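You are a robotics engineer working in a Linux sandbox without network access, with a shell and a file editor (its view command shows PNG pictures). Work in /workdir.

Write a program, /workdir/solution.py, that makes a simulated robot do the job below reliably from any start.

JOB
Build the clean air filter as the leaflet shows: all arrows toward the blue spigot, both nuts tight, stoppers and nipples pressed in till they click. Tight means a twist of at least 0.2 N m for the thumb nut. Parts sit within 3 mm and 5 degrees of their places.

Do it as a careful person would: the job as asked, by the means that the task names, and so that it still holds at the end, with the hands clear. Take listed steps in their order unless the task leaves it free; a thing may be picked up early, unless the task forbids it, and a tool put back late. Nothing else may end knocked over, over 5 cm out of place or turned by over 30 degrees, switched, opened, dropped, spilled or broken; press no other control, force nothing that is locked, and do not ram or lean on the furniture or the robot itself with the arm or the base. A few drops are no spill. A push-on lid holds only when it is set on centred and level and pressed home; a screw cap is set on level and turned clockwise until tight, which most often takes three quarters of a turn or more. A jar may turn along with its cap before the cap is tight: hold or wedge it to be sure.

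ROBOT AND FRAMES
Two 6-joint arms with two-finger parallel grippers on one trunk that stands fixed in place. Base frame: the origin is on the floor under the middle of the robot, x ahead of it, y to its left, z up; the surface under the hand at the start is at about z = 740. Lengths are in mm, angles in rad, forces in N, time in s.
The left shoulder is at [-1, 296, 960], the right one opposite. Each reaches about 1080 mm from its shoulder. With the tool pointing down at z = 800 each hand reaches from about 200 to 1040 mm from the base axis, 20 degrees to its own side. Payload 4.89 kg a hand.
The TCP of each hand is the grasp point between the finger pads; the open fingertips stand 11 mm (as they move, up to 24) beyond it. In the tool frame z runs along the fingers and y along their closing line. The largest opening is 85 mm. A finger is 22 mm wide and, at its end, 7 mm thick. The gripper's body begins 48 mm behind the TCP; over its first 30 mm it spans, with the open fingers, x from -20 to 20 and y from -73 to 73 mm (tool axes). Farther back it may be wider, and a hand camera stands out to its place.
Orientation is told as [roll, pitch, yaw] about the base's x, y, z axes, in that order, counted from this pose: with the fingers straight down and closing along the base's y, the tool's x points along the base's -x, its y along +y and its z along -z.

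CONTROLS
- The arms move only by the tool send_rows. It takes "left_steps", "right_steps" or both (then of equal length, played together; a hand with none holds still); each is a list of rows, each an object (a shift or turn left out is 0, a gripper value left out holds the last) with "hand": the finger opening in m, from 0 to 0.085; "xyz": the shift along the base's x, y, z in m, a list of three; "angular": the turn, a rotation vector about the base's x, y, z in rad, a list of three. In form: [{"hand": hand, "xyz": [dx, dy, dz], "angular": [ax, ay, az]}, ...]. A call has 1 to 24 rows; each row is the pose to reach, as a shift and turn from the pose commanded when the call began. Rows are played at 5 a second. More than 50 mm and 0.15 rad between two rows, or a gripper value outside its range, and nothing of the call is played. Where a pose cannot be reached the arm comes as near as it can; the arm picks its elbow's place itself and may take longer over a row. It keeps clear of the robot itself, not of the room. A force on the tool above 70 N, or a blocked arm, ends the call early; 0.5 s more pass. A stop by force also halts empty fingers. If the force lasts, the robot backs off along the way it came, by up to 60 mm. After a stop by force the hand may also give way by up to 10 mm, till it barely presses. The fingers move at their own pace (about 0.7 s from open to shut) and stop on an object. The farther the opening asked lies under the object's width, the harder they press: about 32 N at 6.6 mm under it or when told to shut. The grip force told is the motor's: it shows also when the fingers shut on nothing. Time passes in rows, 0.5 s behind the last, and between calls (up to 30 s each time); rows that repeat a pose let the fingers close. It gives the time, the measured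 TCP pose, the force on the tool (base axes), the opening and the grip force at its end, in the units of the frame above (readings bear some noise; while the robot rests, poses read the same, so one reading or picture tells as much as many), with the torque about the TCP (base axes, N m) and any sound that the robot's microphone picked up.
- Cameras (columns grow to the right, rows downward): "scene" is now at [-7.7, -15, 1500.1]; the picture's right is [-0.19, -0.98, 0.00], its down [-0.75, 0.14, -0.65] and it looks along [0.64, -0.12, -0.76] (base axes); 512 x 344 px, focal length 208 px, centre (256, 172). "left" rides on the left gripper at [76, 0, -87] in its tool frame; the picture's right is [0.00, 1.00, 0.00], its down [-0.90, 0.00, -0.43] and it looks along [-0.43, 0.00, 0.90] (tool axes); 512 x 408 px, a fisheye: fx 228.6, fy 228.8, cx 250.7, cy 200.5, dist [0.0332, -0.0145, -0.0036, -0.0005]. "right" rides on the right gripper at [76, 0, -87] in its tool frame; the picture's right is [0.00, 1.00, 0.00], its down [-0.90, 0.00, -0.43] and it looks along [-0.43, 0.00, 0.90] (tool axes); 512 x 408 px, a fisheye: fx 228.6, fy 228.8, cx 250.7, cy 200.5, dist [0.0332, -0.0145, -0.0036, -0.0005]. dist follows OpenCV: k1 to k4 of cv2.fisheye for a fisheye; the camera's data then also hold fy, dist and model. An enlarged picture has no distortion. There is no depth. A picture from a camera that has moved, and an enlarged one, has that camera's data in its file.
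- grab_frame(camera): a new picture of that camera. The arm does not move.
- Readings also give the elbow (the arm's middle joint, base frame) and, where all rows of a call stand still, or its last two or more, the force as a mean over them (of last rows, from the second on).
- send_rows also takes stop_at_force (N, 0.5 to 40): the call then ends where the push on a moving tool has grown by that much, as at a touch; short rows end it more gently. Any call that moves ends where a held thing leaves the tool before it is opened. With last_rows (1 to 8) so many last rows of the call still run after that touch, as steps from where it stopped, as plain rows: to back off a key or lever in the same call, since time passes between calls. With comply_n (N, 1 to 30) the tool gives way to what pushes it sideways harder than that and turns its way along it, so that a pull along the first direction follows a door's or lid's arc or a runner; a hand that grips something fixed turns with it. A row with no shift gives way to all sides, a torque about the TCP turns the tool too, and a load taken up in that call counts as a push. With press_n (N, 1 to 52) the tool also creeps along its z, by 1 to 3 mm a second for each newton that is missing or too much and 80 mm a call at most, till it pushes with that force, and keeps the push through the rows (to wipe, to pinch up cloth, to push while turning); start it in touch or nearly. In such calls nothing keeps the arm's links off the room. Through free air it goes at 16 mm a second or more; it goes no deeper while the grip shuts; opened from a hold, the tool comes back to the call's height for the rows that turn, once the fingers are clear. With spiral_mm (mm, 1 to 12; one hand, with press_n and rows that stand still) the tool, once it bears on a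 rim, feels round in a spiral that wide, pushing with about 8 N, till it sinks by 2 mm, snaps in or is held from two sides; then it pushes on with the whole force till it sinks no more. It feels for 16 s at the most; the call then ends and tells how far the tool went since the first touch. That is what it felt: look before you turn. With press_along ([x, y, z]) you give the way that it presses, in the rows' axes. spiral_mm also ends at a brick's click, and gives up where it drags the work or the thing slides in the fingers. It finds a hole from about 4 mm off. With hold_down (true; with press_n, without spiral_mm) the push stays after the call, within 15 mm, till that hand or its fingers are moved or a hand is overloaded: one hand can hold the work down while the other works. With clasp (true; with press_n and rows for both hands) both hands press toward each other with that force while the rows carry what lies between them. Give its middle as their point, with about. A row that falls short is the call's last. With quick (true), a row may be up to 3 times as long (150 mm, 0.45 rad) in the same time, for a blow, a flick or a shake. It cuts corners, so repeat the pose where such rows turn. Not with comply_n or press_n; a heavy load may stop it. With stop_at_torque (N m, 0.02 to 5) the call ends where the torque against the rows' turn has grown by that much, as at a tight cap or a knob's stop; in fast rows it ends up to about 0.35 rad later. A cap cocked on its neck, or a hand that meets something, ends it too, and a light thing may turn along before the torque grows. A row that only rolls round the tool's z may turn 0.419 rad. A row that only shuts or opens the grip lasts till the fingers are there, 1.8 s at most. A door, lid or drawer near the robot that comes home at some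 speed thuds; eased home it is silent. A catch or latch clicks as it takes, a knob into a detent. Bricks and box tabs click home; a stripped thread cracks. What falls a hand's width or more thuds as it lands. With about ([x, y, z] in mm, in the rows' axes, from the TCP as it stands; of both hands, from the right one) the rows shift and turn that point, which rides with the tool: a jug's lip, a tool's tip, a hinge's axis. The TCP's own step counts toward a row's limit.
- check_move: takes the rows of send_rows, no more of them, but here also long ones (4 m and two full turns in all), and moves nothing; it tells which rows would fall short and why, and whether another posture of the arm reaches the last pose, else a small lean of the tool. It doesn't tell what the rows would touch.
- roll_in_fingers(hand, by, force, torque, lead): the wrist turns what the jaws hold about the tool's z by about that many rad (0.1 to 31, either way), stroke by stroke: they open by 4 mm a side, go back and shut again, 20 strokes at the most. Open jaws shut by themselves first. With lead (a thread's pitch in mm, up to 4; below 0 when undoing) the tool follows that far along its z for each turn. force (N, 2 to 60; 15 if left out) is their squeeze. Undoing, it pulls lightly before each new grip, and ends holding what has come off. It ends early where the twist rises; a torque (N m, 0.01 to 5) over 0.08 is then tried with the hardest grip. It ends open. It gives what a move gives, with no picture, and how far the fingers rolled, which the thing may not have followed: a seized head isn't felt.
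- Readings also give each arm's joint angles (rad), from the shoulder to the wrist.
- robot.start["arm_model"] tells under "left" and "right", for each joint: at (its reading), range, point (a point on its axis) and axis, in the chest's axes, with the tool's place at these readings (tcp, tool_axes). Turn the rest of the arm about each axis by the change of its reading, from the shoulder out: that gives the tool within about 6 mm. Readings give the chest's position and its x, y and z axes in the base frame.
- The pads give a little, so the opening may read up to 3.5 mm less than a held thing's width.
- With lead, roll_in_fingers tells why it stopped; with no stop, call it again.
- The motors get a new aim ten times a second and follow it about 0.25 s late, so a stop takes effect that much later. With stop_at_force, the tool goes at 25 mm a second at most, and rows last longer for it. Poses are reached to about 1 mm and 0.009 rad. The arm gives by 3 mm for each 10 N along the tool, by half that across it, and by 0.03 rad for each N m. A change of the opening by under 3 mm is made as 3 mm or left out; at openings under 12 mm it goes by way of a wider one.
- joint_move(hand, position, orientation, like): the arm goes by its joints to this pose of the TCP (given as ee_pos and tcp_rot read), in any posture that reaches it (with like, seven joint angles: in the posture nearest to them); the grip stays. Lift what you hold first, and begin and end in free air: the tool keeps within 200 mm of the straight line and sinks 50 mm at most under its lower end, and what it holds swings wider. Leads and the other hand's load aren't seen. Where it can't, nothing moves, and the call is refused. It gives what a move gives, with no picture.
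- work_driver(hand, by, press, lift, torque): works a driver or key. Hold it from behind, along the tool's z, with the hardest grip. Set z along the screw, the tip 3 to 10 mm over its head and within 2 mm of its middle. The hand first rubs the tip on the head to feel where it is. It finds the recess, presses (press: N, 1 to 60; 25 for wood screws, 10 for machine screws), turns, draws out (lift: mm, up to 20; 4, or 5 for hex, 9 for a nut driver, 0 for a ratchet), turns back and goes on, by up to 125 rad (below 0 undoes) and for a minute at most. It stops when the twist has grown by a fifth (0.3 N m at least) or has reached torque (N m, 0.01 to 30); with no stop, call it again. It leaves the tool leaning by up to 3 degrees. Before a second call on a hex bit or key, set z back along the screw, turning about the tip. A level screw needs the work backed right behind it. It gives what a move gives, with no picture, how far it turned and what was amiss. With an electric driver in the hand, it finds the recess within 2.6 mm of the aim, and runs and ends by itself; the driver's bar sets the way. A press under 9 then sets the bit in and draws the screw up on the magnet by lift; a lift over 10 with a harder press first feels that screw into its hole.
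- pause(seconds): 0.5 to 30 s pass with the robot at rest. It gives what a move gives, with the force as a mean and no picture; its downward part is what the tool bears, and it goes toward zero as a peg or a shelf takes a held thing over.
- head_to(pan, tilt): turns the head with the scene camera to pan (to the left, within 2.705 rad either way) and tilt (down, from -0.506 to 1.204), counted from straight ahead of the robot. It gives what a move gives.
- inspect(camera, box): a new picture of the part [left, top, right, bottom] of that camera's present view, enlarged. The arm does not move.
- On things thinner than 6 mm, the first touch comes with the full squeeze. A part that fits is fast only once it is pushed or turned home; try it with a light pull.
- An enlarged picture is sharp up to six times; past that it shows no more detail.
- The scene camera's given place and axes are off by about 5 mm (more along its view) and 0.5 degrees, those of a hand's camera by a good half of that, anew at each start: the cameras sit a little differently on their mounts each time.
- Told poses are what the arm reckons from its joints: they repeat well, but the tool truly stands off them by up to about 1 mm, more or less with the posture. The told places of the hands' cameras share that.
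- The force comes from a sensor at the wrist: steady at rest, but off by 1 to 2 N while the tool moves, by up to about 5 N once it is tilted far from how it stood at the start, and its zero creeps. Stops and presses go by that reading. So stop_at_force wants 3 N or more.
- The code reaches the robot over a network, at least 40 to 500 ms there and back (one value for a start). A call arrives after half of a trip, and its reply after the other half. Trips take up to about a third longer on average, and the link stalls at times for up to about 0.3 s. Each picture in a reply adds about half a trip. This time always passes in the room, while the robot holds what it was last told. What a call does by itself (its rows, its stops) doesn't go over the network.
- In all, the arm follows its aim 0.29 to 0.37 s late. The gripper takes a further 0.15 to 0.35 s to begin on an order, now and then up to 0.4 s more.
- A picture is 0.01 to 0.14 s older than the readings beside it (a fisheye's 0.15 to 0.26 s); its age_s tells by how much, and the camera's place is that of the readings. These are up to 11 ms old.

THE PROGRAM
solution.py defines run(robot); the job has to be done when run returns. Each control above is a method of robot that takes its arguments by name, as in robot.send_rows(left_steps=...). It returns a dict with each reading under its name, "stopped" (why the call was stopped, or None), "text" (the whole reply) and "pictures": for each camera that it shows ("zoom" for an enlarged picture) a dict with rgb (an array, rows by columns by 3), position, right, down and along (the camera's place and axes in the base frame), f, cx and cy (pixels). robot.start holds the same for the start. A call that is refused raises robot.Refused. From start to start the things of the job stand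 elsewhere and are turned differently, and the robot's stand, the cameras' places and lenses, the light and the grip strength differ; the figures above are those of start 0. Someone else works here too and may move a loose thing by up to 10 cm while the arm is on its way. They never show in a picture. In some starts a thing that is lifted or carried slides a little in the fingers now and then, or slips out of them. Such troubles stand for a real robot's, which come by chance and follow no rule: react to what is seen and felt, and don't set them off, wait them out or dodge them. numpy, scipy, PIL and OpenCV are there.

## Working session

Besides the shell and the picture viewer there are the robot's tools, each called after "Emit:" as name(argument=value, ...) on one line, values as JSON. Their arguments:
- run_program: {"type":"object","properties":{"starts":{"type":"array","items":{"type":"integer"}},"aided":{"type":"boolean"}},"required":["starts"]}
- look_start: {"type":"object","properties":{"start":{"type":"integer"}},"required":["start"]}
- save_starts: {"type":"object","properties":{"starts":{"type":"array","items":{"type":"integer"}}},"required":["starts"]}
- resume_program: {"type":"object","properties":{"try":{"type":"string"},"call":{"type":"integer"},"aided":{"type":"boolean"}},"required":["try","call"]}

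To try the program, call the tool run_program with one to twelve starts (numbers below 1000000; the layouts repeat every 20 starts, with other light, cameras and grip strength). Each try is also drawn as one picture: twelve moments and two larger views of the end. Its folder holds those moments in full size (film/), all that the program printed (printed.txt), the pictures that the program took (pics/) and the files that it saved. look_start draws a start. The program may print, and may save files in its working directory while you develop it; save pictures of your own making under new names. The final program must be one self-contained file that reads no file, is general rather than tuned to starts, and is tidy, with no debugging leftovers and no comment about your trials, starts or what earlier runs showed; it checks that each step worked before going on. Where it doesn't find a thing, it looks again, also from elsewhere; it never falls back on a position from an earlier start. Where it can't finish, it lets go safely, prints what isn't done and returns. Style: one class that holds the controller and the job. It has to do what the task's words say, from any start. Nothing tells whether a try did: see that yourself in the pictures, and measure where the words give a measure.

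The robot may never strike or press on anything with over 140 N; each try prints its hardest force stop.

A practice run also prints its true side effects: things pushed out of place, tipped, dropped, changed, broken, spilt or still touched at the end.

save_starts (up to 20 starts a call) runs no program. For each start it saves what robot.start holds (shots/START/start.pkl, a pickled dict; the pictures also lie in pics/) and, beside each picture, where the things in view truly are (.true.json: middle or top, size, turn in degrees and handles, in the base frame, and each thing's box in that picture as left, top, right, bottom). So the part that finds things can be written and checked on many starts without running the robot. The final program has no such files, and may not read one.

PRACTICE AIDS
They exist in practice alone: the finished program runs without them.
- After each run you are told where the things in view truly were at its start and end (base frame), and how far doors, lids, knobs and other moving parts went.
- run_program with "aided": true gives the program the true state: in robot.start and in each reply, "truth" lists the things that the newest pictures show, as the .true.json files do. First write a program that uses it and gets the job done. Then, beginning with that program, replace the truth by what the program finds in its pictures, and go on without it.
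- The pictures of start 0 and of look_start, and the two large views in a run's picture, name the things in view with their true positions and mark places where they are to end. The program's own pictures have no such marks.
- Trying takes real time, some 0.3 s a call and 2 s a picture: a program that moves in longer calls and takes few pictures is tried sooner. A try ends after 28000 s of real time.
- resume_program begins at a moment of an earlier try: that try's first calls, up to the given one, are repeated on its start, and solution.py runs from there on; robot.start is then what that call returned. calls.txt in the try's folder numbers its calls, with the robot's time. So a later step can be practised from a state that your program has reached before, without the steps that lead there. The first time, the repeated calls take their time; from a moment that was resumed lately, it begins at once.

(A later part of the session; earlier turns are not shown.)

```bash
cd /workdir && cat src/25_arm.py src/30_vision.py
```

```text
# ---------------------------------------------------------------- the arms and the hands

SIDE = {"left": 1, "right": -1}
OTHER = {"left": "right", "right": "left"}
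SHOULDER = np.array([60.0, 420.0, 960.0])
UPPER_ARM, FOREARM, WRIST_LINK, WRIST_TO_TCP = 425.0, 392.0, 100.0, 242.1
BALL_RADII = np.array([50, 50, 50, 50, 50, 50, 50, 57, 54, 50])
CAMERA = shift(76, 0, -87) @ turn(Y, -25.5) @ turn(Z, 90)
CAMERA_BOX = (60, 97, -14, 14, -114, -82)
HUB = {"left": np.array([500, 140, 1050]), "right": np.array([500, -240, 1050])}
PARK = {"left": shift(330, 400, 1250) @ TOOL_DOWN, "right": shift(300, -285, 1300) @ TOOL_DOWN}


def posture(hand, poses):
    """For a stack of tool poses: how far they are within the arm's limits, the wrist's roll, and balls around the arm."""
    mirror = np.array([1, SIDE[hand], 1])
    x, z = poses[:, :3, 0] * mirror, poses[:, :3, 2] * mirror
    wrist = poses[:, :3, 3] * mirror - SHOULDER - WRIST_TO_TCP * z
    radius = np.maximum(np.hypot(wrist[:, 0], wrist[:, 1]), 135)
    pan = np.arctan2(wrist[:, 1], wrist[:, 0]) + np.arcsin(134 / radius)
    ahead = np.stack([np.cos(pan), np.sin(pan), 0 * pan], 1)
    outward = np.cross(Z, ahead)
    link = unit(np.cross(z, outward))
    fore_end = wrist - WRIST_LINK * link + 127 * outward
    far, high = (fore_end * ahead).sum(1), fore_end[:, 2]
    bend = np.arccos(np.clip((far ** 2 + high ** 2 - UPPER_ARM ** 2 - FOREARM ** 2) / (2 * UPPER_ARM * FOREARM), -1, 1))
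    lift = np.arctan2(far, high) - np.arctan2(FOREARM * np.sin(bend), UPPER_ARM + FOREARM * np.cos(bend))
    pitch = lift + bend - np.arctan2(-link[:, 2], (link * ahead).sum(1))
    roll = np.arctan2(-(x * np.cross(link, z)).sum(1), -(x * link).sum(1)) * SIDE[hand]
    elbow = UPPER_ARM * (np.sin(lift)[:, None] * ahead + np.cos(lift)[:, None] * Z) - 7 * outward
    balls = [elbow + (fore_end - elbow) * f for f in (0.3, 0.6, 0.8)] + [fore_end + 20 * outward]
    balls += [fore_end + 10 * outward + 30 * way for way in (unit(fore_end - elbow), -Z)]
    balls += [elbow + 20 * outward, wrist - WRIST_LINK * link - 15 * link, wrist - 15 * z, wrist + 55 * z]
    balls = (np.stack(balls, 1) + SHOULDER) * mirror
    parked = apply(PARK[OTHER[hand]], [(0, 0, -40), (0, 0, -200)])
    apart = np.linalg.norm(balls[:, :, None] - parked, axis=-1).min((1, 2))
    leeway = [bend - 0.22, 2.75 - bend, pitch + 1, 2.97 - np.abs(roll), 0.9 - np.abs((z * outward).sum(1)),
              radius / 220 - 1, apart / 185 - 1]
    return np.min(leeway, 0), roll, balls


def fingertip(opening):
    """How far the fingertips stand beyond the TCP."""
    return np.interp(opening, [27, 55, 85], [24, 20, 11])


def finger_boxes(opening):
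    h, tip = opening / 2, fingertip(opening)
    one = [(-11, 11, h, h + 7, tip - 38, tip), (-7.5, 7.5, h + 5, h + 13, tip - 46, tip - 7),
           (-13.5, 13.5, h + 5, h + 30, tip - 58, tip - 42), (-19.5, 19.5, 8, 48 + h / 2, -58, tip - 60),
           (-19.5, 19.5, 8, 68, -90, -58)]
    return one + [(x0, x1, -y1, -y0, z0, z1) for x0, x1, y0, y1, z0, z1 in one]


PALM_BOXES = [(-30, 30, -42, 42, -105, -50), (-38, 38, -38, 38, -160, -90), (-53, -30, -20, 20, -120, -83)]


@lru_cache(None)
def hand_points(opening):
    """Points on the hand, and the room that each of them needs."""
    boxes = finger_boxes(opening)
    fine = np.vstack([box_points(box, 6.5) for box in boxes[:2] + boxes[5:7]])
    coarse = np.vstack([box_points(box, 22) for box in [*boxes[2:5], *boxes[7:], *PALM_BOXES, CAMERA_BOX]])
    return np.vstack([fine, coarse]), np.repeat([0.0, 3.0], [len(fine), len(coarse)])


def clearances(hand, poses, opening, boxes, load=None):
    """For a stack of tool poses, the gap from the arm, the hand and its load to the boxes; -99 if out of reach."""
    leeway, _, balls = posture(hand, poses)
    points, room = hand_points(round(opening))
    if load is not None:
        points, room = np.vstack([points, load]), np.append(room, np.zeros(len(load)))
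    gaps = np.full(len(poses), -99.0)
    for i in np.flatnonzero(leeway > 0):
        camera = apply(poses[i], [(90, 0, -100)])
        if np.linalg.norm(balls[i, :4] - camera, axis=1).min() > 85:
            near = [box for box, gap in zip(boxes, box_distances(poses[i, None, :3, 3], boxes)[:, 0]) if gap < 230]
            gaps[i] = (box_distances(balls[i], boxes) - BALL_RADII).min()
            if near:
                gaps[i] = min(gaps[i], (box_distances(apply(poses[i], points), near) - room).min())
    return gaps


def sweep(hand, start, goal, step=45.0):
    """Poses on a straight line, close enough to be rows; the wrist rolls evenly, within its range."""
    roll = posture(hand, np.array([start, goal]))[1]
    lean = swing(start[:3, 2], goal[:3, 2])
    count = int(distance(start, goal) / step) + 1
    while True:
        shares = np.arange(1, count + 1) / count
        poses = np.array([twist(f * lean) @ start for f in shares])
        poses[:, :3, 3] = start[:3, 3] + shares[:, None] * (goal[:3, 3] - start[:3, 3])
        lag = posture(hand, poses)[1] - roll[0] - shares * (roll[1] - roll[0])
        poses = poses @ np.array([twist(Z * a) for a in lag])
        widest = max(degrees_between(a, b) for a, b in zip([start, *poses], poses))
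        if widest < 8 or count > 90:
            return poses
        count = max(count + 1, min(int(count * widest / 7.8), 91))


@lru_cache(None)
def part_points(kind):
    return np.vstack([box_points(box, 30 if kind == "cover" else 14) for box in BOXES[kind]])


def raised(pose, level, opening, load=None):
    """The tool pose, lifted if need be so that no point of the hand or its load is below the level."""
    points = hand_points(round(opening))[0]
    lowest = apply(pose, points if load is None else np.vstack([points, load]))[:, 2].min()
    return shift(z=max(0.0, level - lowest)) @ pose


def upright(pose):
    """The tool pose, swung about the TCP so that the fingers point straight down."""
    return swung(pose, pose[:3, 2], -Z)


def moved_to(pose, point):
    return shift(*(point - pose[:3, 3])) @ pose


def crossing(hand, start, goal, opening, room, load=None):
    """Poses that lead above everything on the table, from over the start to over the goal; None if there are none."""
    for level in (CRUISE_Z, CRUISE_Z + 70, CRUISE_Z + 160):
        first, last = (raised(pose, level, opening, load) for pose in (start, goal))
        needed = min(8.0, clearances(hand, np.array([first, last]), opening, room, load).min() - 2)
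        straight = [raised(upright(pose), level, opening, load) for pose in (first, last)]
        drawn_in = [moved_to(pose, HUB[hand]) for pose in (first, *straight, last)]
        for detour in ([], straight, drawn_in[3:], drawn_in[:1], drawn_in) if needed > -6 else ():
            stops = [first, *detour, last]
            legs = [sweep(hand, a, b, 45 if load is None else 30) for a, b in zip(stops, stops[1:])]
            if all(clearances(hand, leg, opening, room, load).min() > needed for leg in legs):
                return np.vstack([first[None], *legs])
    return None


def lowered(hand, poses, opening, boxes, load, ends):
    """A crossing that carries its load no higher than it must: some 35 mm above the boxes."""
    boxes, sink, free = swollen(boxes, 12), np.zeros(len(poses)), np.arange(len(poses))
    for depth in range(0, 130, 10):
        free = free[clearances(hand, shift(z=-depth - 15) @ poses[free], opening, boxes, load) > 5]
        sink[free] = depth
    sink[[0, -1]] = np.minimum(sink[[0, -1]], poses[[0, -1], 2, 3] - [end[2, 3] for end in ends])
    rows_apart = np.abs(np.subtract.outer(*[np.arange(len(poses))] * 2))
    sink = (sink + 25 * np.maximum(rows_apart - 1, 0)).min(1)
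    return np.array([shift(z=-depth) @ pose for depth, pose in zip(sink, poses)])
# ---------------------------------------------------------------- pictures

def project(pic, points):
    """The pixels at which points of the base frame show in a picture."""
    c = (points - pic.pose[:3, 3]) @ pic.pose[:3, :3]
    if pic.dist is None:
        scale = 1 / np.maximum(c[..., 2], 1.0)
    else:
        r = np.maximum(np.hypot(c[..., 0], c[..., 1]), 1e-9)
        theta = np.minimum(np.arctan2(r, c[..., 2]), 1.4)
        scale = theta * np.polyval([*pic.dist[::-1], 1], theta ** 2) / r
    return c[..., :2] * scale[..., None] * pic.focal + pic.centre


def in_view(pic, points, boxes=()):
    """Which points fall inside the picture and are hidden neither by the hand nor by the boxes."""
    uv, eye = project(pic, points), pic.pose[:3, 3]
    inside = ((uv > 3) & (uv < np.array(pic.rgb.shape[1::-1]) - 4)).all(-1)
    inside &= unit(points - eye) @ pic.pose[:3, 2] > 0.48
    return inside & ~hidden(points, eye, [*pic.hand_boxes, *boxes])


def sample(image, uv):
    flat = uv.reshape(-1, 2).astype(np.float32)
    rows = np.resize(flat, (len(flat) // 1024 + 1, 1024, 2))
    values = cv2.remap(image, rows, None, cv2.INTER_LINEAR)
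    return values.reshape(-1, *image.shape[2:])[:len(flat)].reshape(*uv.shape[:-1], *image.shape[2:])


def colours_at(pic, points):
    return sample(pic.rgb, project(pic, points))


def edge_field(rgb, blur):
    """For each pixel the strength (0 to 1) of a sharp edge, as a vector at twice the angle of its normal."""
    smooth = cv2.GaussianBlur(rgb, (0, 0), blur)
    gx, gy = cv2.Scharr(smooth, -1, 1, 0, scale=1 / 32), cv2.Scharr(smooth, -1, 0, 1, scale=1 / 32)
    doubled = np.stack([(gx * gx - gy * gy).sum(-1), 2 * (gx * gy).sum(-1)], -1)
    power = np.linalg.norm(doubled, axis=-1) + 1e-6
    strength = np.sqrt(power)
    noise = 2.5 * np.median(strength[smooth.sum(-1) > 20]) + 0.2
    window = np.ones((2 * round(1.5 * blur) + 1,) * 2, np.uint8)
    wide = np.ones((2 * round(4 * blur) + 1,) * 2, np.uint8)
    ridge = strength - cv2.morphologyEx(strength, cv2.MORPH_OPEN, wide)
    peak = cv2.GaussianBlur(cv2.dilate(ridge, window), (0, 0), blur)
    return doubled * (ridge / (peak + noise) / power)[..., None]


def edge_response(pic, uv, normals, blur=1.0):
    if blur not in pic.fields:
        pic.fields[blur] = edge_field(pic.rgb, blur)
    field = sample(pic.fields[blur], uv)
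    nx, ny = normals[..., 0], normals[..., 1]
    return field[..., 0] * (nx * nx - ny * ny) + field[..., 1] * 2 * nx * ny


def visible_edges(pic, edges, pose, boxes=()):
    rows = edges(apply(inv(pose), pic.pose[:3, 3]))
    return rows[in_view(pic, apply(pose, rows[:, :3]), boxes)]


def draw_edges(pic, rows, poses):
    """Pixels and normals of model edges, for one pose or a stack of poses."""
    turned = np.swapaxes(poses[..., :3, :3], -1, -2)
    points = rows[:, :3] @ turned + poses[..., None, :3, 3]
    uv = project(pic, points)
    along = unit(project(pic, points + 0.2 * rows[:, 3:] @ turned) - uv)
    return uv, along[..., ::-1] * [1, -1]


def nearest_edges(pic, uv, normals, reach):
    """For each point, the offset along its normal to the most likely edge, and that edge's strength."""
    offsets = np.arange(-np.ceil(2 * reach) - 1, np.ceil(2 * reach) + 1.5)
    response = edge_response(pic, uv[:, None] + offsets[:, None] * normals[:, None], normals[:, None])
    left, mid, right = response[:, :-2], response[:, 1:-1], response[:, 2:]
    peaks = np.where((mid >= left) & (mid > right), np.maximum(mid, 0), 0)
    i, k = np.arange(len(uv)), (peaks * np.exp(-0.5 * (offsets[1:-1] / reach) ** 2)).argmax(1)
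    bend = np.minimum(left[i, k] - 2 * mid[i, k] + right[i, k], -1e-6)
    return offsets[1:-1][k] + np.clip(0.5 * (left[i, k] - right[i, k]) / bend, -1, 1), peaks[i, k]


def adjust(pics, draw, spread, reach):
    """Finds the parameters that lay draw(parameters) on the pictures' edges; spread is their prior deviation.

    Returns them and the share of the drawn edges that the pictures confirm.
    """
    spread = np.asarray(spread, float)
    free, x = np.flatnonzero(spread), np.zeros(len(spread))
    for reach in np.geomspace(max(reach, 1.5), 1.5, 7):
        drawn = draw(x)
        uv, normals = (np.vstack(column) for column in zip(*drawn))
        found = [nearest_edges(pic, *d, reach) for pic, d in zip(pics, drawn)]
        offset, strength = (np.concatenate(column) for column in zip(*found))
        moved = [np.vstack([d[0] for d in draw(x + 0.01 * np.eye(len(x))[i])]) for i in free]
        slope = np.stack([((m - uv) * normals).sum(1) / 0.01 for m in moved], 1)
        step, prior = np.zeros(len(free)), spread[free] ** -2.0
        for _ in range(6):
            weight = 0.3 * strength ** 2 / (1 + ((offset - slope @ step) / reach) ** 2) ** 2
            step = np.linalg.solve(slope.T * weight @ slope + np.diag(prior), slope.T @ (weight * offset) - prior * x[free])
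        x[free] += step
    return x, float(np.mean(np.minimum(strength / 0.4, 1) * np.exp(-0.5 * ((offset - slope @ step) / 1.3) ** 2)))


FLAT = (10, 10, 0, 0, 0, 10)


def fit(pics, edges, pose, spread=FLAT, reach=2.0, axes=np.eye(3), boxes=()):
    """Refines a pose that is right to about reach mm. Returns it and its score from 0 to 1."""
    seen = [(pic, visible_edges(pic, edges, pose, boxes)) for pic in pics]
    seen = [(pic, rows) for pic, rows in seen if len(rows) > 15]
    if not seen:
        return pose, 0.0
    pixels = max(reach * pic.focal[0] / distance(pic.pose, pose) for pic, _ in seen)
    step, score = adjust([pic for pic, _ in seen],
                         lambda x: [draw_edges(pic, rows, nudged(pose, x, axes)) for pic, rows in seen], spread, pixels)
    return nudged(pose, step, axes), score


def best_of(pics, edges, pose, steps, blur, axes=np.eye(3), boxes=()):
    """Of the poses that the steps lead to, the one whose edges the pictures show best, and how well."""
    poses = np.array([nudged(pose, np.array(step, float), axes) for step in steps])
    total, count = np.zeros(len(poses)), 50 * len(pics)
    for pic in pics:
        rows = visible_edges(pic, edges, pose, boxes)
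        if len(rows):
            rows = rows[::len(rows) // 150 + 1]
            total, count = total + edge_response(pic, *draw_edges(pic, rows, poses), blur).sum(1), count + len(rows)
    return poses[total.argmax()], total.max() / count


def track(pics, edges, pose, limits, axes=np.eye(3), boxes=()):
    """Like fit, for a pose that may be off by up to the limits. Where these are wide, a grid is searched first."""
    lines = [np.linspace(-limit, limit, 2 * round(limit / step) + 1) if limit > 4 else [0]
             for limit, step in zip(limits, (1.5, 1.5, 1.5, 4, 4, 4))]
    guess, _ = best_of(pics, edges, pose, list(product(*lines)), 2.0, axes, boxes)
    near, far = (fit(pics, edges, start, np.divide(limits, 3), 1.5, axes, boxes) for start in (pose, guess))
    return far if far[1] > near[1] + 0.05 else near


def plane_grid(middle, radius, z, res):
    steps = np.arange(-radius, radius, res)
    ys, xs = np.meshgrid(steps, steps, indexing="ij")
    return np.stack([middle[0] + xs, middle[1] + ys, 0 * xs + z], -1)


def plane_edges(pics, middle, radius, z, res, boxes=()):
    """The edges that the pictures show on the level plane at z, as complex numbers on a grid."""
    grid = plane_grid(middle, radius, z, res)
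    field, views = np.zeros(grid.shape[:2], np.complex64), np.zeros(grid.shape[:2], np.float32)
    for pic in pics:
        coarse = in_view(pic, grid[2::4, 2::4], boxes).astype(np.uint8)
        seen = cv2.erode(cv2.resize(coarse, grid.shape[:2], interpolation=cv2.INTER_NEAREST), np.ones((3, 3)))
        if seen.sum() > 100:
            pixel = abs(pic.pose[2, 3] - z) / pic.focal[0]
            image = sample(cv2.GaussianBlur(pic.rgb, (0, 0), max(0.4 * res / pixel, 0.3)), project(pic, grid))
            field += edge_field(image, 1.0) @ [1, 1j] * seen
            views += seen
    return Thing(grid=grid, res=res, field=field / np.maximum(views, 1))


def match(plane, rows, yaws, count):
    """Searches a plane for a flat edge pattern. Returns up to count poses with their scores, the best first."""
    side, res = len(plane.grid), plane.res
    size = fft.next_fast_len(side + int(np.abs(rows[:, :2]).max() * 1.2 / res))
    spectrum = fft.fft2(plane.field, (size, size))
    best, best_yaw = np.zeros((side, side), np.float32), np.zeros((side, side))
    for yaw in yaws:
        spin = np.exp(1j * np.radians(yaw))
        where, along = (rows[:, 0] + 1j * rows[:, 1]) * spin / res, (rows[:, 3] + 1j * rows[:, 4]) * spin
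        pattern = np.zeros((size, size), np.complex64)
        np.add.at(pattern, (np.rint(where.imag).astype(int), np.rint(where.real).astype(int)), -along ** 2 / len(rows))
        score = fft.ifft2(spectrum * fft.fft2(pattern).conj()).real[:side, :side]
        best_yaw[score > best] = yaw
        best = np.maximum(best, score)
    peaks = np.argwhere((best == cv2.dilate(best, np.ones((2 * round(5 / res) + 1,) * 2))) & (best > 0.1))
    peaks = sorted(map(tuple, peaks), key=lambda peak: -best[peak])[:count]
    return [(shift(*plane.grid[peak]) @ turn(Z, best_yaw[peak]), best[peak]) for peak in peaks]


def picture_of(shot, mount=np.eye(4), tool=None, opening=85):
    """A camera's picture, with the camera's pose corrected by the error of its mount."""
    pose = shift(*shot["position"])
    pose[:3, :3] = Rotation.from_matrix(np.stack([shot["right"], shot["down"], shot["along"]], 1)).as_matrix()
    hand = [] if tool is None else placed_boxes(tool, finger_boxes(opening) + PALM_BOXES)
    dist = shot.get("dist")
    return Thing(rgb=shot["rgb"].astype(np.float32), pose=pose @ mount, dist=dist, fields={},
                 focal=np.array([shot["f"], shot.get("fy", shot["f"])]),
                 centre=np.array([shot["cx"], shot["cy"]]) - (0.5 if dist is None else 0.7),
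                 hand_boxes=swollen(hand, 0.8))


def locate(pics, edges, middle, radius, z, res, yaws):
    """The pose and the score of the best fit of a level, flat edge model anywhere around the middle."""
    rows = edges(500 * Z)
    guesses = match(plane_edges(pics, middle, radius, z, res), rows[rows[:, 2] == 0], yaws, 4)
    return max((fit(pics, edges, guess, reach=2.5 * res) for guess, _ in guesses), key=lambda f: f[1], default=(None, 0.0))
```

```bash
cd /workdir && cat src/40_find.py
```

```text
# ---------------------------------------------------------------- finding things

def find_fixtures(pics):
    """The poses of the table, the leaflet, the housing and the block, or None if one of them is in doubt."""
    found = {"table": locate(pics, EDGES["table"], (700, -100), 850, TABLE_Z, 5.0, np.arange(-12, 12.5))}
    table = found["table"][0]
    if table is None:
        return None
    for kind, height in (("housing", 68), ("block", 16)):
        found[kind] = locate(pics, EDGES[kind], table[:2, 3] - (100, 0), 380, TABLE_Z + height, 2.5, np.arange(0, 180, 2))
    steps = [(x, y, 0, 0, 0, a) for x, y, a in product(range(-90, 91, 9), range(-135, 136, 9), range(-12, 13, 3))]
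    leaflet, _ = best_of(pics[-2:], EDGES["leaflet"], table @ shift(130, 0, 4) @ turn(Y, 29), steps, 2.0)
    found["leaflet"] = fit(pics, EDGES["leaflet"], leaflet, reach=8)
    if min(score for _, score in found.values()) < 0.45:
        return None
    poses = {kind: pose for kind, (pose, _) in found.items()}
    return {**poses, "housing": red_to_blue(pics, "housing", poses["housing"])}


def red_to_blue(pics, kind, pose):
    """The pose of the housing or the cover, turned round if need be so that its red and blue marks fit."""
    def agreement(guess):
        marks = apply(guess, RED_AND_BLUE[kind])
        return sum(colours_at(pic, marks) @ [1, 0, -1] @ ([1, -1] * in_view(pic, marks)) for pic in pics)

    return max((pose, pose @ turn(Z, 180)), key=agreement)


def fit_mount(pics, edges, poses):
    """Fits the error of a camera's mount together with the poses of the flat marks that its pictures show."""
    error, score = np.eye(4), 0.0
    for reach in (6.0, 2.0):
        boxes = [placed_boxes(poses[0], BOXES["housing"]) if i else [] for i in range(len(poses))]
        seen = [(pic, i, visible_edges(pic, edges[i], pose, boxes[i])) for pic in pics for i, pose in enumerate(poses)]
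        seen = [view for view in seen if len(view[2]) > 15]
        if len(seen) < 4:
            return error, poses, 0.0

        def draw(x, seen=seen, error=error, poses=poses):
            mount = nudged(error, x[:6])
            return [draw_edges(Thing(**{**vars(pic), "pose": pic.pose @ mount}), rows, nudged(poses[i], x[6 + 6 * i:12 + 6 * i]))
                    for pic, i, rows in seen]

        x, score = adjust([view[0] for view in seen], draw, [3, 3, 4, 0.4, 0.4, 0.4] + [5, 5, 0.1, 0, 0, 2] * len(poses), reach)
        error, poses = nudged(error, x[:6]), [nudged(pose, x[6 + 6 * i:12 + 6 * i]) for i, pose in enumerate(poses)]
    return error, poses, score


def table_colour(pic, table, boxes):
    """The log colour of the bare table in a picture."""
    ground = apply(table, [(x, y, 0) for x, y in product(range(-335, 340, 12), range(-485, 490, 12))])
    ground = ground[in_view(pic, ground, boxes)]
    return np.median(np.log(colours_at(pic, ground) + 2), 0) if len(ground) else np.full(3, np.nan)


def silhouette(pic, kind, pose):
    """The log colours of the pixels inside a turned part's outline, and of those just around it."""
    mask = np.zeros(pic.rgb.shape[:2], np.uint8)
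    rings = [apply(pose, circle(r, z, 2)[:, :3]) for z, r in PROFILES[kind]]
    for pair in zip(rings, rings[1:]):
        cv2.fillConvexPoly(mask, cv2.convexHull(np.rint(project(pic, np.vstack(pair))).astype(np.int32)), 1)
    scale = pic.focal[0] / distance(pic.pose, pose)
    inside, outside = (cv2.distanceTransform(m, cv2.DIST_L2, 3) / scale for m in (mask, 1 - mask))
    return np.log(pic.rgb[inside > 1.2] + 2), np.log(pic.rgb[(outside > 1.2) & (outside < 4)] + 2)


def facing(pic, pose, points, normal):
    """How squarely the camera looks at points on a part's face: 1 from straight ahead, 0 from the side."""
    return unit(apply(inv(pose), pic.pose[:3, 3]) - np.mean(points, 0)) @ normal


def reads_as(pic, pose, word):
    """How well the label on a cartridge's top matches a word, from -1 to 1."""
    ink = cv2.putText(np.zeros((60, 200), np.uint8), word, (5, 40), cv2.FONT_HERSHEY_DUPLEX, 1, 255, 4)
    left, top, width, height = cv2.boundingRect(ink)
    rows = round(4 * LETTER_HEIGHTS[word])
    ink = cv2.resize(ink[top:top + height, left:left + width], (100, rows), interpolation=cv2.INTER_AREA)
    ink = np.pad(ink, (((34 - rows) // 2,) * 2, (2, 2))).astype(np.float32)
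    xs, ys = np.meshgrid(np.arange(-5, 5, 0.25), np.arange(-3.2, 24.8, 0.25), indexing="ij")
    label = np.log(colours_at(pic, apply(pose, np.stack([xs, ys, 0 * xs + 30], -1))).sum(-1) + 6)
    ink, label = (cv2.GaussianBlur(image, (0, 0), 1.5) - cv2.GaussianBlur(image, (0, 0), 10) for image in (ink, label))
    return cv2.matchTemplate(label, ink, cv2.TM_CCOEFF_NORMED).max()


def contrast(inside, around):
    """How well two sets of colours can be told apart, from 0 to 1."""
    one, other = np.median(inside, 0), np.median(around, 0)
    shares = [(np.abs(colours - one).sum(1) < np.abs(colours - other).sum(1)).mean() for colours in (inside, around)]
    return shares[0] - shares[1]


def look_of(pic, kind, pose):
    """How a part looks, as in STEPS, and how well its colour fills its outline (0 to 1)."""
    if kind == "cartridge":
        face = np.array([(x, y, 30) for x in (-6.3, 6.3) for y in (-24, -21, -9, -5, 0, 5, 10, 15, 20, 25)])
        arrow = [(x, -15.2, 30) for x in (-3, 0, 2)]
        on_top = facing(pic, pose, face, Z) > 0.3
        if not on_top:
            sides = [(apply(turn(X, a), face - (a != 180) * 2.5 * Z), apply(turn(X, a), Z)) for a in (90, 180, 270)]
            face = max(sides, key=lambda side: facing(pic, pose, *side))[0]
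        colour, ink = (np.median(np.log(colours_at(pic, apply(pose, points)) + 2), 0) for points in (face, arrow))
        marks, fill = (np.nan, np.nan), 1.0
        if on_top:
            marks = np.clip(ink[1] - colour[1], -0.25, 0.25), 0.6 * (reads_as(pic, pose, "CARBON") - reads_as(pic, pose, "MESH"))
            fill = float(abs(marks[0]) > 0.2 and in_view(pic, apply(pose, face)).mean() > 0.8)
    else:
        inside, around = silhouette(pic, kind, pose)
        if min(len(inside), len(around)) < 10:
            return np.zeros(4), 0.0
        colour, other = np.median(inside, 0), np.median(around, 0)
        fill = max(contrast(inside, around), contrast(tint_of(inside), tint_of(around)))
        marks = 0.25 * (colour[1] - other[1]), np.nan
    return np.array([*tint_of(colour - pic.ground), *marks]), fill


def tint_of(colours):
    return colours[..., [0, 2]] - colours[..., [1]]


def unlikeness(look, step):
    """How far a look is from a step's. Glare pales strong colours, so their strength counts less than their hue."""
    seen, meant = (np.r_[tint[:2] / np.hypot(1, np.linalg.norm(tint[:2]) / 1.2), tint[2:]] for tint in (look, step.look))
    return np.linalg.norm(np.nan_to_num(seen - meant))


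def middle_of(part):
    return apply(part.pose, MIDDLES[part.kind])


def recognised(pic, kind, pose, score):
    """The part at the pose, or None if the picture shows no such colours there."""
    look, fill = look_of(pic, kind, pose)
    if fill > 0.55 and min(unlikeness(look, step) for step in STEPS if step.kind == kind) < 0.45:
        return Thing(kind=kind, pose=pose, look=look, score=score)
    return None


def turned_edges(edges, attitude, height):
    """The edges that a part in that attitude shows to a camera that high above it."""
    rows = edges(apply(inv(attitude), height * Z))
    return np.hstack([apply(attitude, rows[:, :3]), rows[:, 3:] @ attitude[:3, :3].T])


def find_parts(pic, middle, radius, boxes):
    """The small parts that rest on the table around the middle in their usual way."""
    parts = []
    for kind, height, yaw_step in (("cartridge", 60, 6), ("nut", 15, 360), ("stopper", 8, 10), ("nipple", 8, 8)):
        rest = RESTS[kind]
        rows = turned_edges(EDGES[kind], rest, 2000)
        plane = plane_edges([pic], middle, radius, TABLE_Z + height, 1.0, boxes)
        for guess, _ in match(plane, rows[rows[:, 2] > height - 4], range(0, 360, yaw_step), 10):
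            pose = shift(z=-height) @ guess @ rest
            for start in [pose, pose @ OVERTURNED[kind]] if kind in PROFILES else [pose]:
                pose, score = fit([pic], EDGES[kind], start, reach=1.5, boxes=boxes)
                if score > 0.54 and in_view(pic, apply(pose, part_points(kind)), boxes).mean() > 0.75:
                    parts.append(recognised(pic, kind, levelled(kind, pose), score))
    return distinct(filter(None, parts))


def has_gone(pic, part, boxes):
    """Whether a picture shows a part's place well, but not the part."""
    shown = in_view(pic, apply(part.pose, part_points(part.kind)), boxes).mean() > 0.9
    return shown and fit([pic], EDGES[part.kind], part.pose, boxes=boxes)[1] < 0.45


def distinct(parts):
    """Of parts that would overlap, only the one that was seen best."""
    kept = []
    for part in sorted(parts, key=lambda p: -p.score - (p.kind in ("cartridge", "cover"))):
        if not overlaps(part, kept):
            kept.append(part)
    return kept


def overlaps(part, others):
    return any(box_distances(middle_of(part)[None], boxes_of([other])).min() < 4 for other in others)


def levelled(kind, pose):
    """The pose without the slight tilt of a measurement; a round part is also spun till its y axis is level."""
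    centred = pose @ shift(*MIDDLES[kind])
    if kind in PROFILES:
        centred = centred @ twist(Z * np.arctan2(-pose[2, 1], -pose[2, 0]))
    steepest = centred[:3, np.abs(centred[2, :3]).argmax()]
    if abs(steepest[2]) > 0.9975:
        centred = swung(centred, steepest * np.sign(steepest[2]), Z)
    return centred @ inv(shift(*MIDDLES[kind]))


def right_way_round(pics, pose, boxes):
    """Of the four poses in which a cartridge fills the same space, the one that its arrow speaks for."""
    arrow = polyline(ARROW, 30, 0.7)

    def evidence(guess):
        views = [(pic, visible_edges(pic, lambda eye: arrow, guess, boxes), facing(pic, guess, arrow[:, :3], Z)) for pic in pics]
        return sum(square * (edge_response(pic, *draw_edges(pic, rows, guess), 2.0) - 0.25).sum()
                   for pic, rows, square in views if square > 0.2 and len(rows))

    return max((pose, *(pose @ turn(axis, 180) for axis in (X, Y, Z))), key=evidence)


# ---------------------------------------------------------------- finding a part that has fallen

OUTLINES = {**EDGES, "cartridge": frame_edges}
CARTRIDGE_RESTS = (RESTS["cartridge"], *HALFWAY_RESTS["cartridge"][1:3])


@lru_cache(None)
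def surface(kind):
    return np.vstack([circle(r, z, 4)[:, :3] for z, r in PROFILES[kind]]) if kind in PROFILES else part_points(kind)


def screens(things):
    """The boxes that may hide a part: not the table under it, and not the clear cover."""
    return boxes_of(thing for thing in things if thing.kind not in ("table", "cover"))


def novelty(pic, grid, boxes, step):
    """Weights for the edges on a grid: low where known things show, unless the step's colour shows there."""
    eye = pic.pose[:3, 3]
    known = hidden(eye + (grid - eye) * (TABLE_Z + 1 - eye[2]) / (grid[..., 2:] - eye[2]), eye, swollen(boxes, 2.5))
    tint = tint_of(cv2.GaussianBlur(np.log(colours_at(pic, grid) + 8), (0, 0), 0.7) - pic.ground)
    own = np.linalg.norm(tint - step.look[:2], axis=-1) + 0.1 < np.linalg.norm(tint - (0.05, -0.05), axis=-1)
    return np.where(known & ~cv2.dilate(own.astype(np.uint8), np.ones((5, 5))).astype(bool), 0.4, 1.0)


def sightings(pic, step, middle, boxes):
    """Rough poses, in any attitude, in which the step's part would fit a picture; the best first."""
    if step.kind in PROFILES:
        sides, res, heights = [turn(X, a) for a in range(0, 181, 15)], 1.0, (12, 80)
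    else:
        sides = [turn(X, a) @ turn(Z, b) for a in range(0, 91, 15) for b in np.arange(0, 180, 15 / np.sin(np.radians(a + 1)))]
        res, heights = 2.0, (12, 45, 85)
    found, eye = [], pic.pose[:3, 3]
    for height in heights:
        plane = plane_edges([pic], middle, 180, TABLE_Z + height, res)
        plane.field *= novelty(pic, plane.grid, boxes, step)
        for side in sides:
            side = side @ inv(shift(*MIDDLES[step.kind]))
            rows = turned_edges(OUTLINES[step.kind], side, 330)
            rows[:, :2] *= 330 / (330 - rows[:, 2:3])
            weight = np.sum(rows[:, 3:5] ** 2) ** -0.7 * len(rows)
            found += [(score * weight, swung(guess, Z, eye - guess[:3, 3]) @ side)
                      for guess, score in match(plane, rows, range(0, 360, 12), 4)]
    return [pose for _, pose in sorted(found, key=lambda f: -f[0])]


def on_housing(pics, housing, middle):
    """Rough poses, near the middle, of a cartridge that stands on a corner in the housing's opening or rests on its top."""
    steps = [(*step, 0, 0, 0) for step in product(range(-24, 25, 4), range(-9, 10, 3), range(-9, 10, 3))]
    starts = [housing @ shift(x, 0, 14) @ turn(X, a) for x, a in product(range(-144, 145, 48), range(10, 171, 10))]
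    guesses = [best_of(pics, frame_edges, start, steps, 3.0, housing[:3, :3])[0]
               for start in starts if np.linalg.norm(start[:2, 3] - middle[:2]) < 130]
    for rest in CARTRIDGE_RESTS:
        rows, height = turned_edges(frame_edges, rest, 2000), 2 * rest[2, 3]
        plane = plane_edges(pics, middle, 130, housing[2, 3] + height, 1.5)
        guesses += [shift(z=-height) @ guess @ rest for guess, _ in match(plane, rows[rows[:, 2] > height - 1], range(0, 180, 4), 12)]
    return guesses


def refit(pics, kind, pose, boxes, reach, spread=4.0):
    """Like fit, with all six freedoms but above the table; a part that is mostly hidden scores less."""
    pose, score = fit(pics, OUTLINES[kind], pose, np.repeat([spread, 1.5 * spread], 3), reach, boxes=boxes)
    if (sunk := TABLE_Z - apply(pose, surface(kind))[:, 2].min()) > 2.5:
        pose, score = fit(pics, OUTLINES[kind], shift(z=sunk) @ pose, (spread, spread, 0.3, 2, 2, spread), reach, boxes=boxes)
    seen = np.mean([in_view(pic, apply(pose, part_points(kind)), swollen(boxes, -3)).mean() for pic in pics])
    return pose, score * min(1.0, 0.55 + seen)


def polish(pics, kind, pose, boxes):
    """Refits a pose from starting points all around it, for as long as its score grows."""
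    hops = [shift(*size * axis) for size in (3.5, -3.5) for axis in (X, Y, Z)]
    hops += [turn(axis, size) for size in (10, -10) for axis in (X, Y, Z)[:2 if kind in PROFILES else 3]]
    best = refit(pics, kind, pose, boxes, 2.0)
    for _ in range(4):
        last, best = best, max(best, *(refit(pics, kind, best[0] @ hop, boxes, 2.0) for hop in hops), key=lambda f: f[1])
        if best[1] < last[1] + 0.02:
            break
    return best


def find_fallen(pics, step, middle, things):
    """Likely poses of the step's part, in any attitude and on anything. The first picture is from above."""
    kind, boxes, opaque = step.kind, boxes_of(things), screens(things)
    known, rough = [thing for thing in things if thing.kind in RESTS], []
    guesses = [(pic, pose) for pic, count in zip(pics, (300, 170, 170, 170)) for pose in sightings(pic, step, middle, boxes)[:count]]
    if kind == "cartridge":
        housing = next(thing.pose for thing in things if thing.kind == "housing")
        guesses += [(pics[0], pose) for pose in on_housing(pics, housing, middle)]
    for pic, pose in guesses:
        ray = unit(pic.pose[:3, 3] - pose[:3, 3])
        span = 40 if kind in PROFILES else 24
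        pose, support = best_of(pics, OUTLINES[kind], pose, [(*ray * d, 0, 0, 0) for d in range(-span, span + 1, 3)], 3.0, boxes=opaque)
        gap = box_distances(apply(pose, part_points(kind)), boxes).min()
        if -12 < gap < 15 and not overlaps(Thing(kind=kind, pose=pose), known):
            rough.append((pose, support + 0.015 * min(gap + 2, 0)))
    fits = [refit(pics, kind, pose, opaque, 4.0) for pose, _ in sorted(rough, key=lambda r: -r[1])[:60]]
    if kind in PROFILES:
        fits = [(pose, score) for pose, score in fits if any(recognised(pic, kind, pose, score) for pic in pics[:2])]
    parts = [Thing(kind=kind, pose=pose, score=score) for pose, score in fits if score > 0.35]
    parts = [identify(pics, part, things) for part in distinct(part for part in parts if not overlaps(part, known))[:4]]
    return [part for part in parts if part and not overlaps(part, known)]


def attitudes(kind, pose):
    """The pose, and others about the same middle that a part might be mistaken in."""
    if kind not in PROFILES:
        rests = product(range(0, 180, 12), CARTRIDGE_RESTS)
        return [pose, pose @ turn(X, 90), *(shift(*pose[:2, 3], TABLE_Z) @ turn(Z, yaw) @ rest for yaw, rest in rests)]
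    sides = [turn(Z, yaw) @ turn(Y, tilt) for tilt in (45, 90, 135) for yaw in range(0, 360, 36)] + [turn(Y, 0), turn(Y, 180)]
    middle = shift(*apply(pose, MIDDLES[kind]))
    return [pose, pose @ OVERTURNED[kind], *(middle @ side @ inv(shift(*MIDDLES[kind])) for side in sides)]


def rests_on(kind, pose, boxes):
    """Whether a part at the pose touches one of the boxes without sinking into any."""
    return -4 < box_distances(apply(pose, surface(kind)), boxes).min() < 6


def identify(pics, part, things):
    """The part near a rough pose, as several pictures show it; None if there is none that rests on something."""
    kind, boxes, opaque = part.kind, boxes_of(things), screens(things)

    def likeliest(fits, count):
        ranked = sorted(fits, key=lambda f: -f[1] - 0.08 * (np.abs(levelled(kind, f[0])[2, :3]).max() > 0.999))
        return [pose for pose, _ in ranked if rests_on(kind, pose, boxes)][:count]

    steps = [(*step, 0, 0, 0) for step in product(np.arange(-7.5, 8, 2.5), repeat=3)]
    starts = [best_of(pics, OUTLINES[kind], start, steps, 3.0, boxes=opaque)[0] for start in attitudes(kind, part.pose)]
    fits = [refit(pics, kind, start, opaque, 3.0) for start in (part.pose, *starts)]
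    for pose in likeliest([polish(pics, kind, pose, opaque) for pose in likeliest(fits, 3)], 1):
        score = np.mean(sorted(refit([pic], kind, pose, opaque, 1.0, 0.7)[1] for pic in pics)[-3:])
        pose = levelled(kind, right_way_round(pics, pose, opaque) if kind == "cartridge" else pose)
        points = apply(pose, part_points(kind))
        views = sorted(pics, key=lambda pic: -in_view(pic, points, swollen(opaque, -3)).mean() - 0.3 * facing(pic, pose, [Z], Z))
        if score > 0.6:
            return next(filter(None, (recognised(pic, kind, pose, score) for pic in views[:2])), None)
    return None


def cover_at(pose):
    return Thing(kind="cover", pose=pose, look=np.zeros(4), score=1.0)


def find_leaning_cover(pics, middle):
    """The cover, face up and maybe leaning on something, or None. The first picture is from above."""
    rows = cover_edges()
    inner, spread, fits = rows[np.abs(rows[:, 0] - 15) < 100], (4, 4, 4, 5, 5, 3), []
    for height in (15, 45, 75):
        plane = plane_edges(pics[:1], middle, 150, TABLE_Z + height, 1.5)
        for guess, _ in match(plane, inner[inner[:, 2] == 0], range(0, 360, 3), 3):
            ray = unit(apply(inv(guess), pics[0].pose[:3, 3]))
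            steps = [(*ray * d, a, b, 0) for d, a, b in product(range(-24, 25, 4), range(-32, 33, 8), range(-24, 25, 4))]
            pose, _ = best_of(pics, lambda eye: inner, guess, steps, 3.0, guess[:3, :3])
            pose, _ = fit(pics, lambda eye: inner, pose, spread, 4.0)
            fits.append(fit(pics, cover_edges, pose, spread, 3.0))
    pose, score = max(fits, key=lambda f: f[1], default=(None, 0.0))
    return cover_at(pose) if score > 0.55 else None
```

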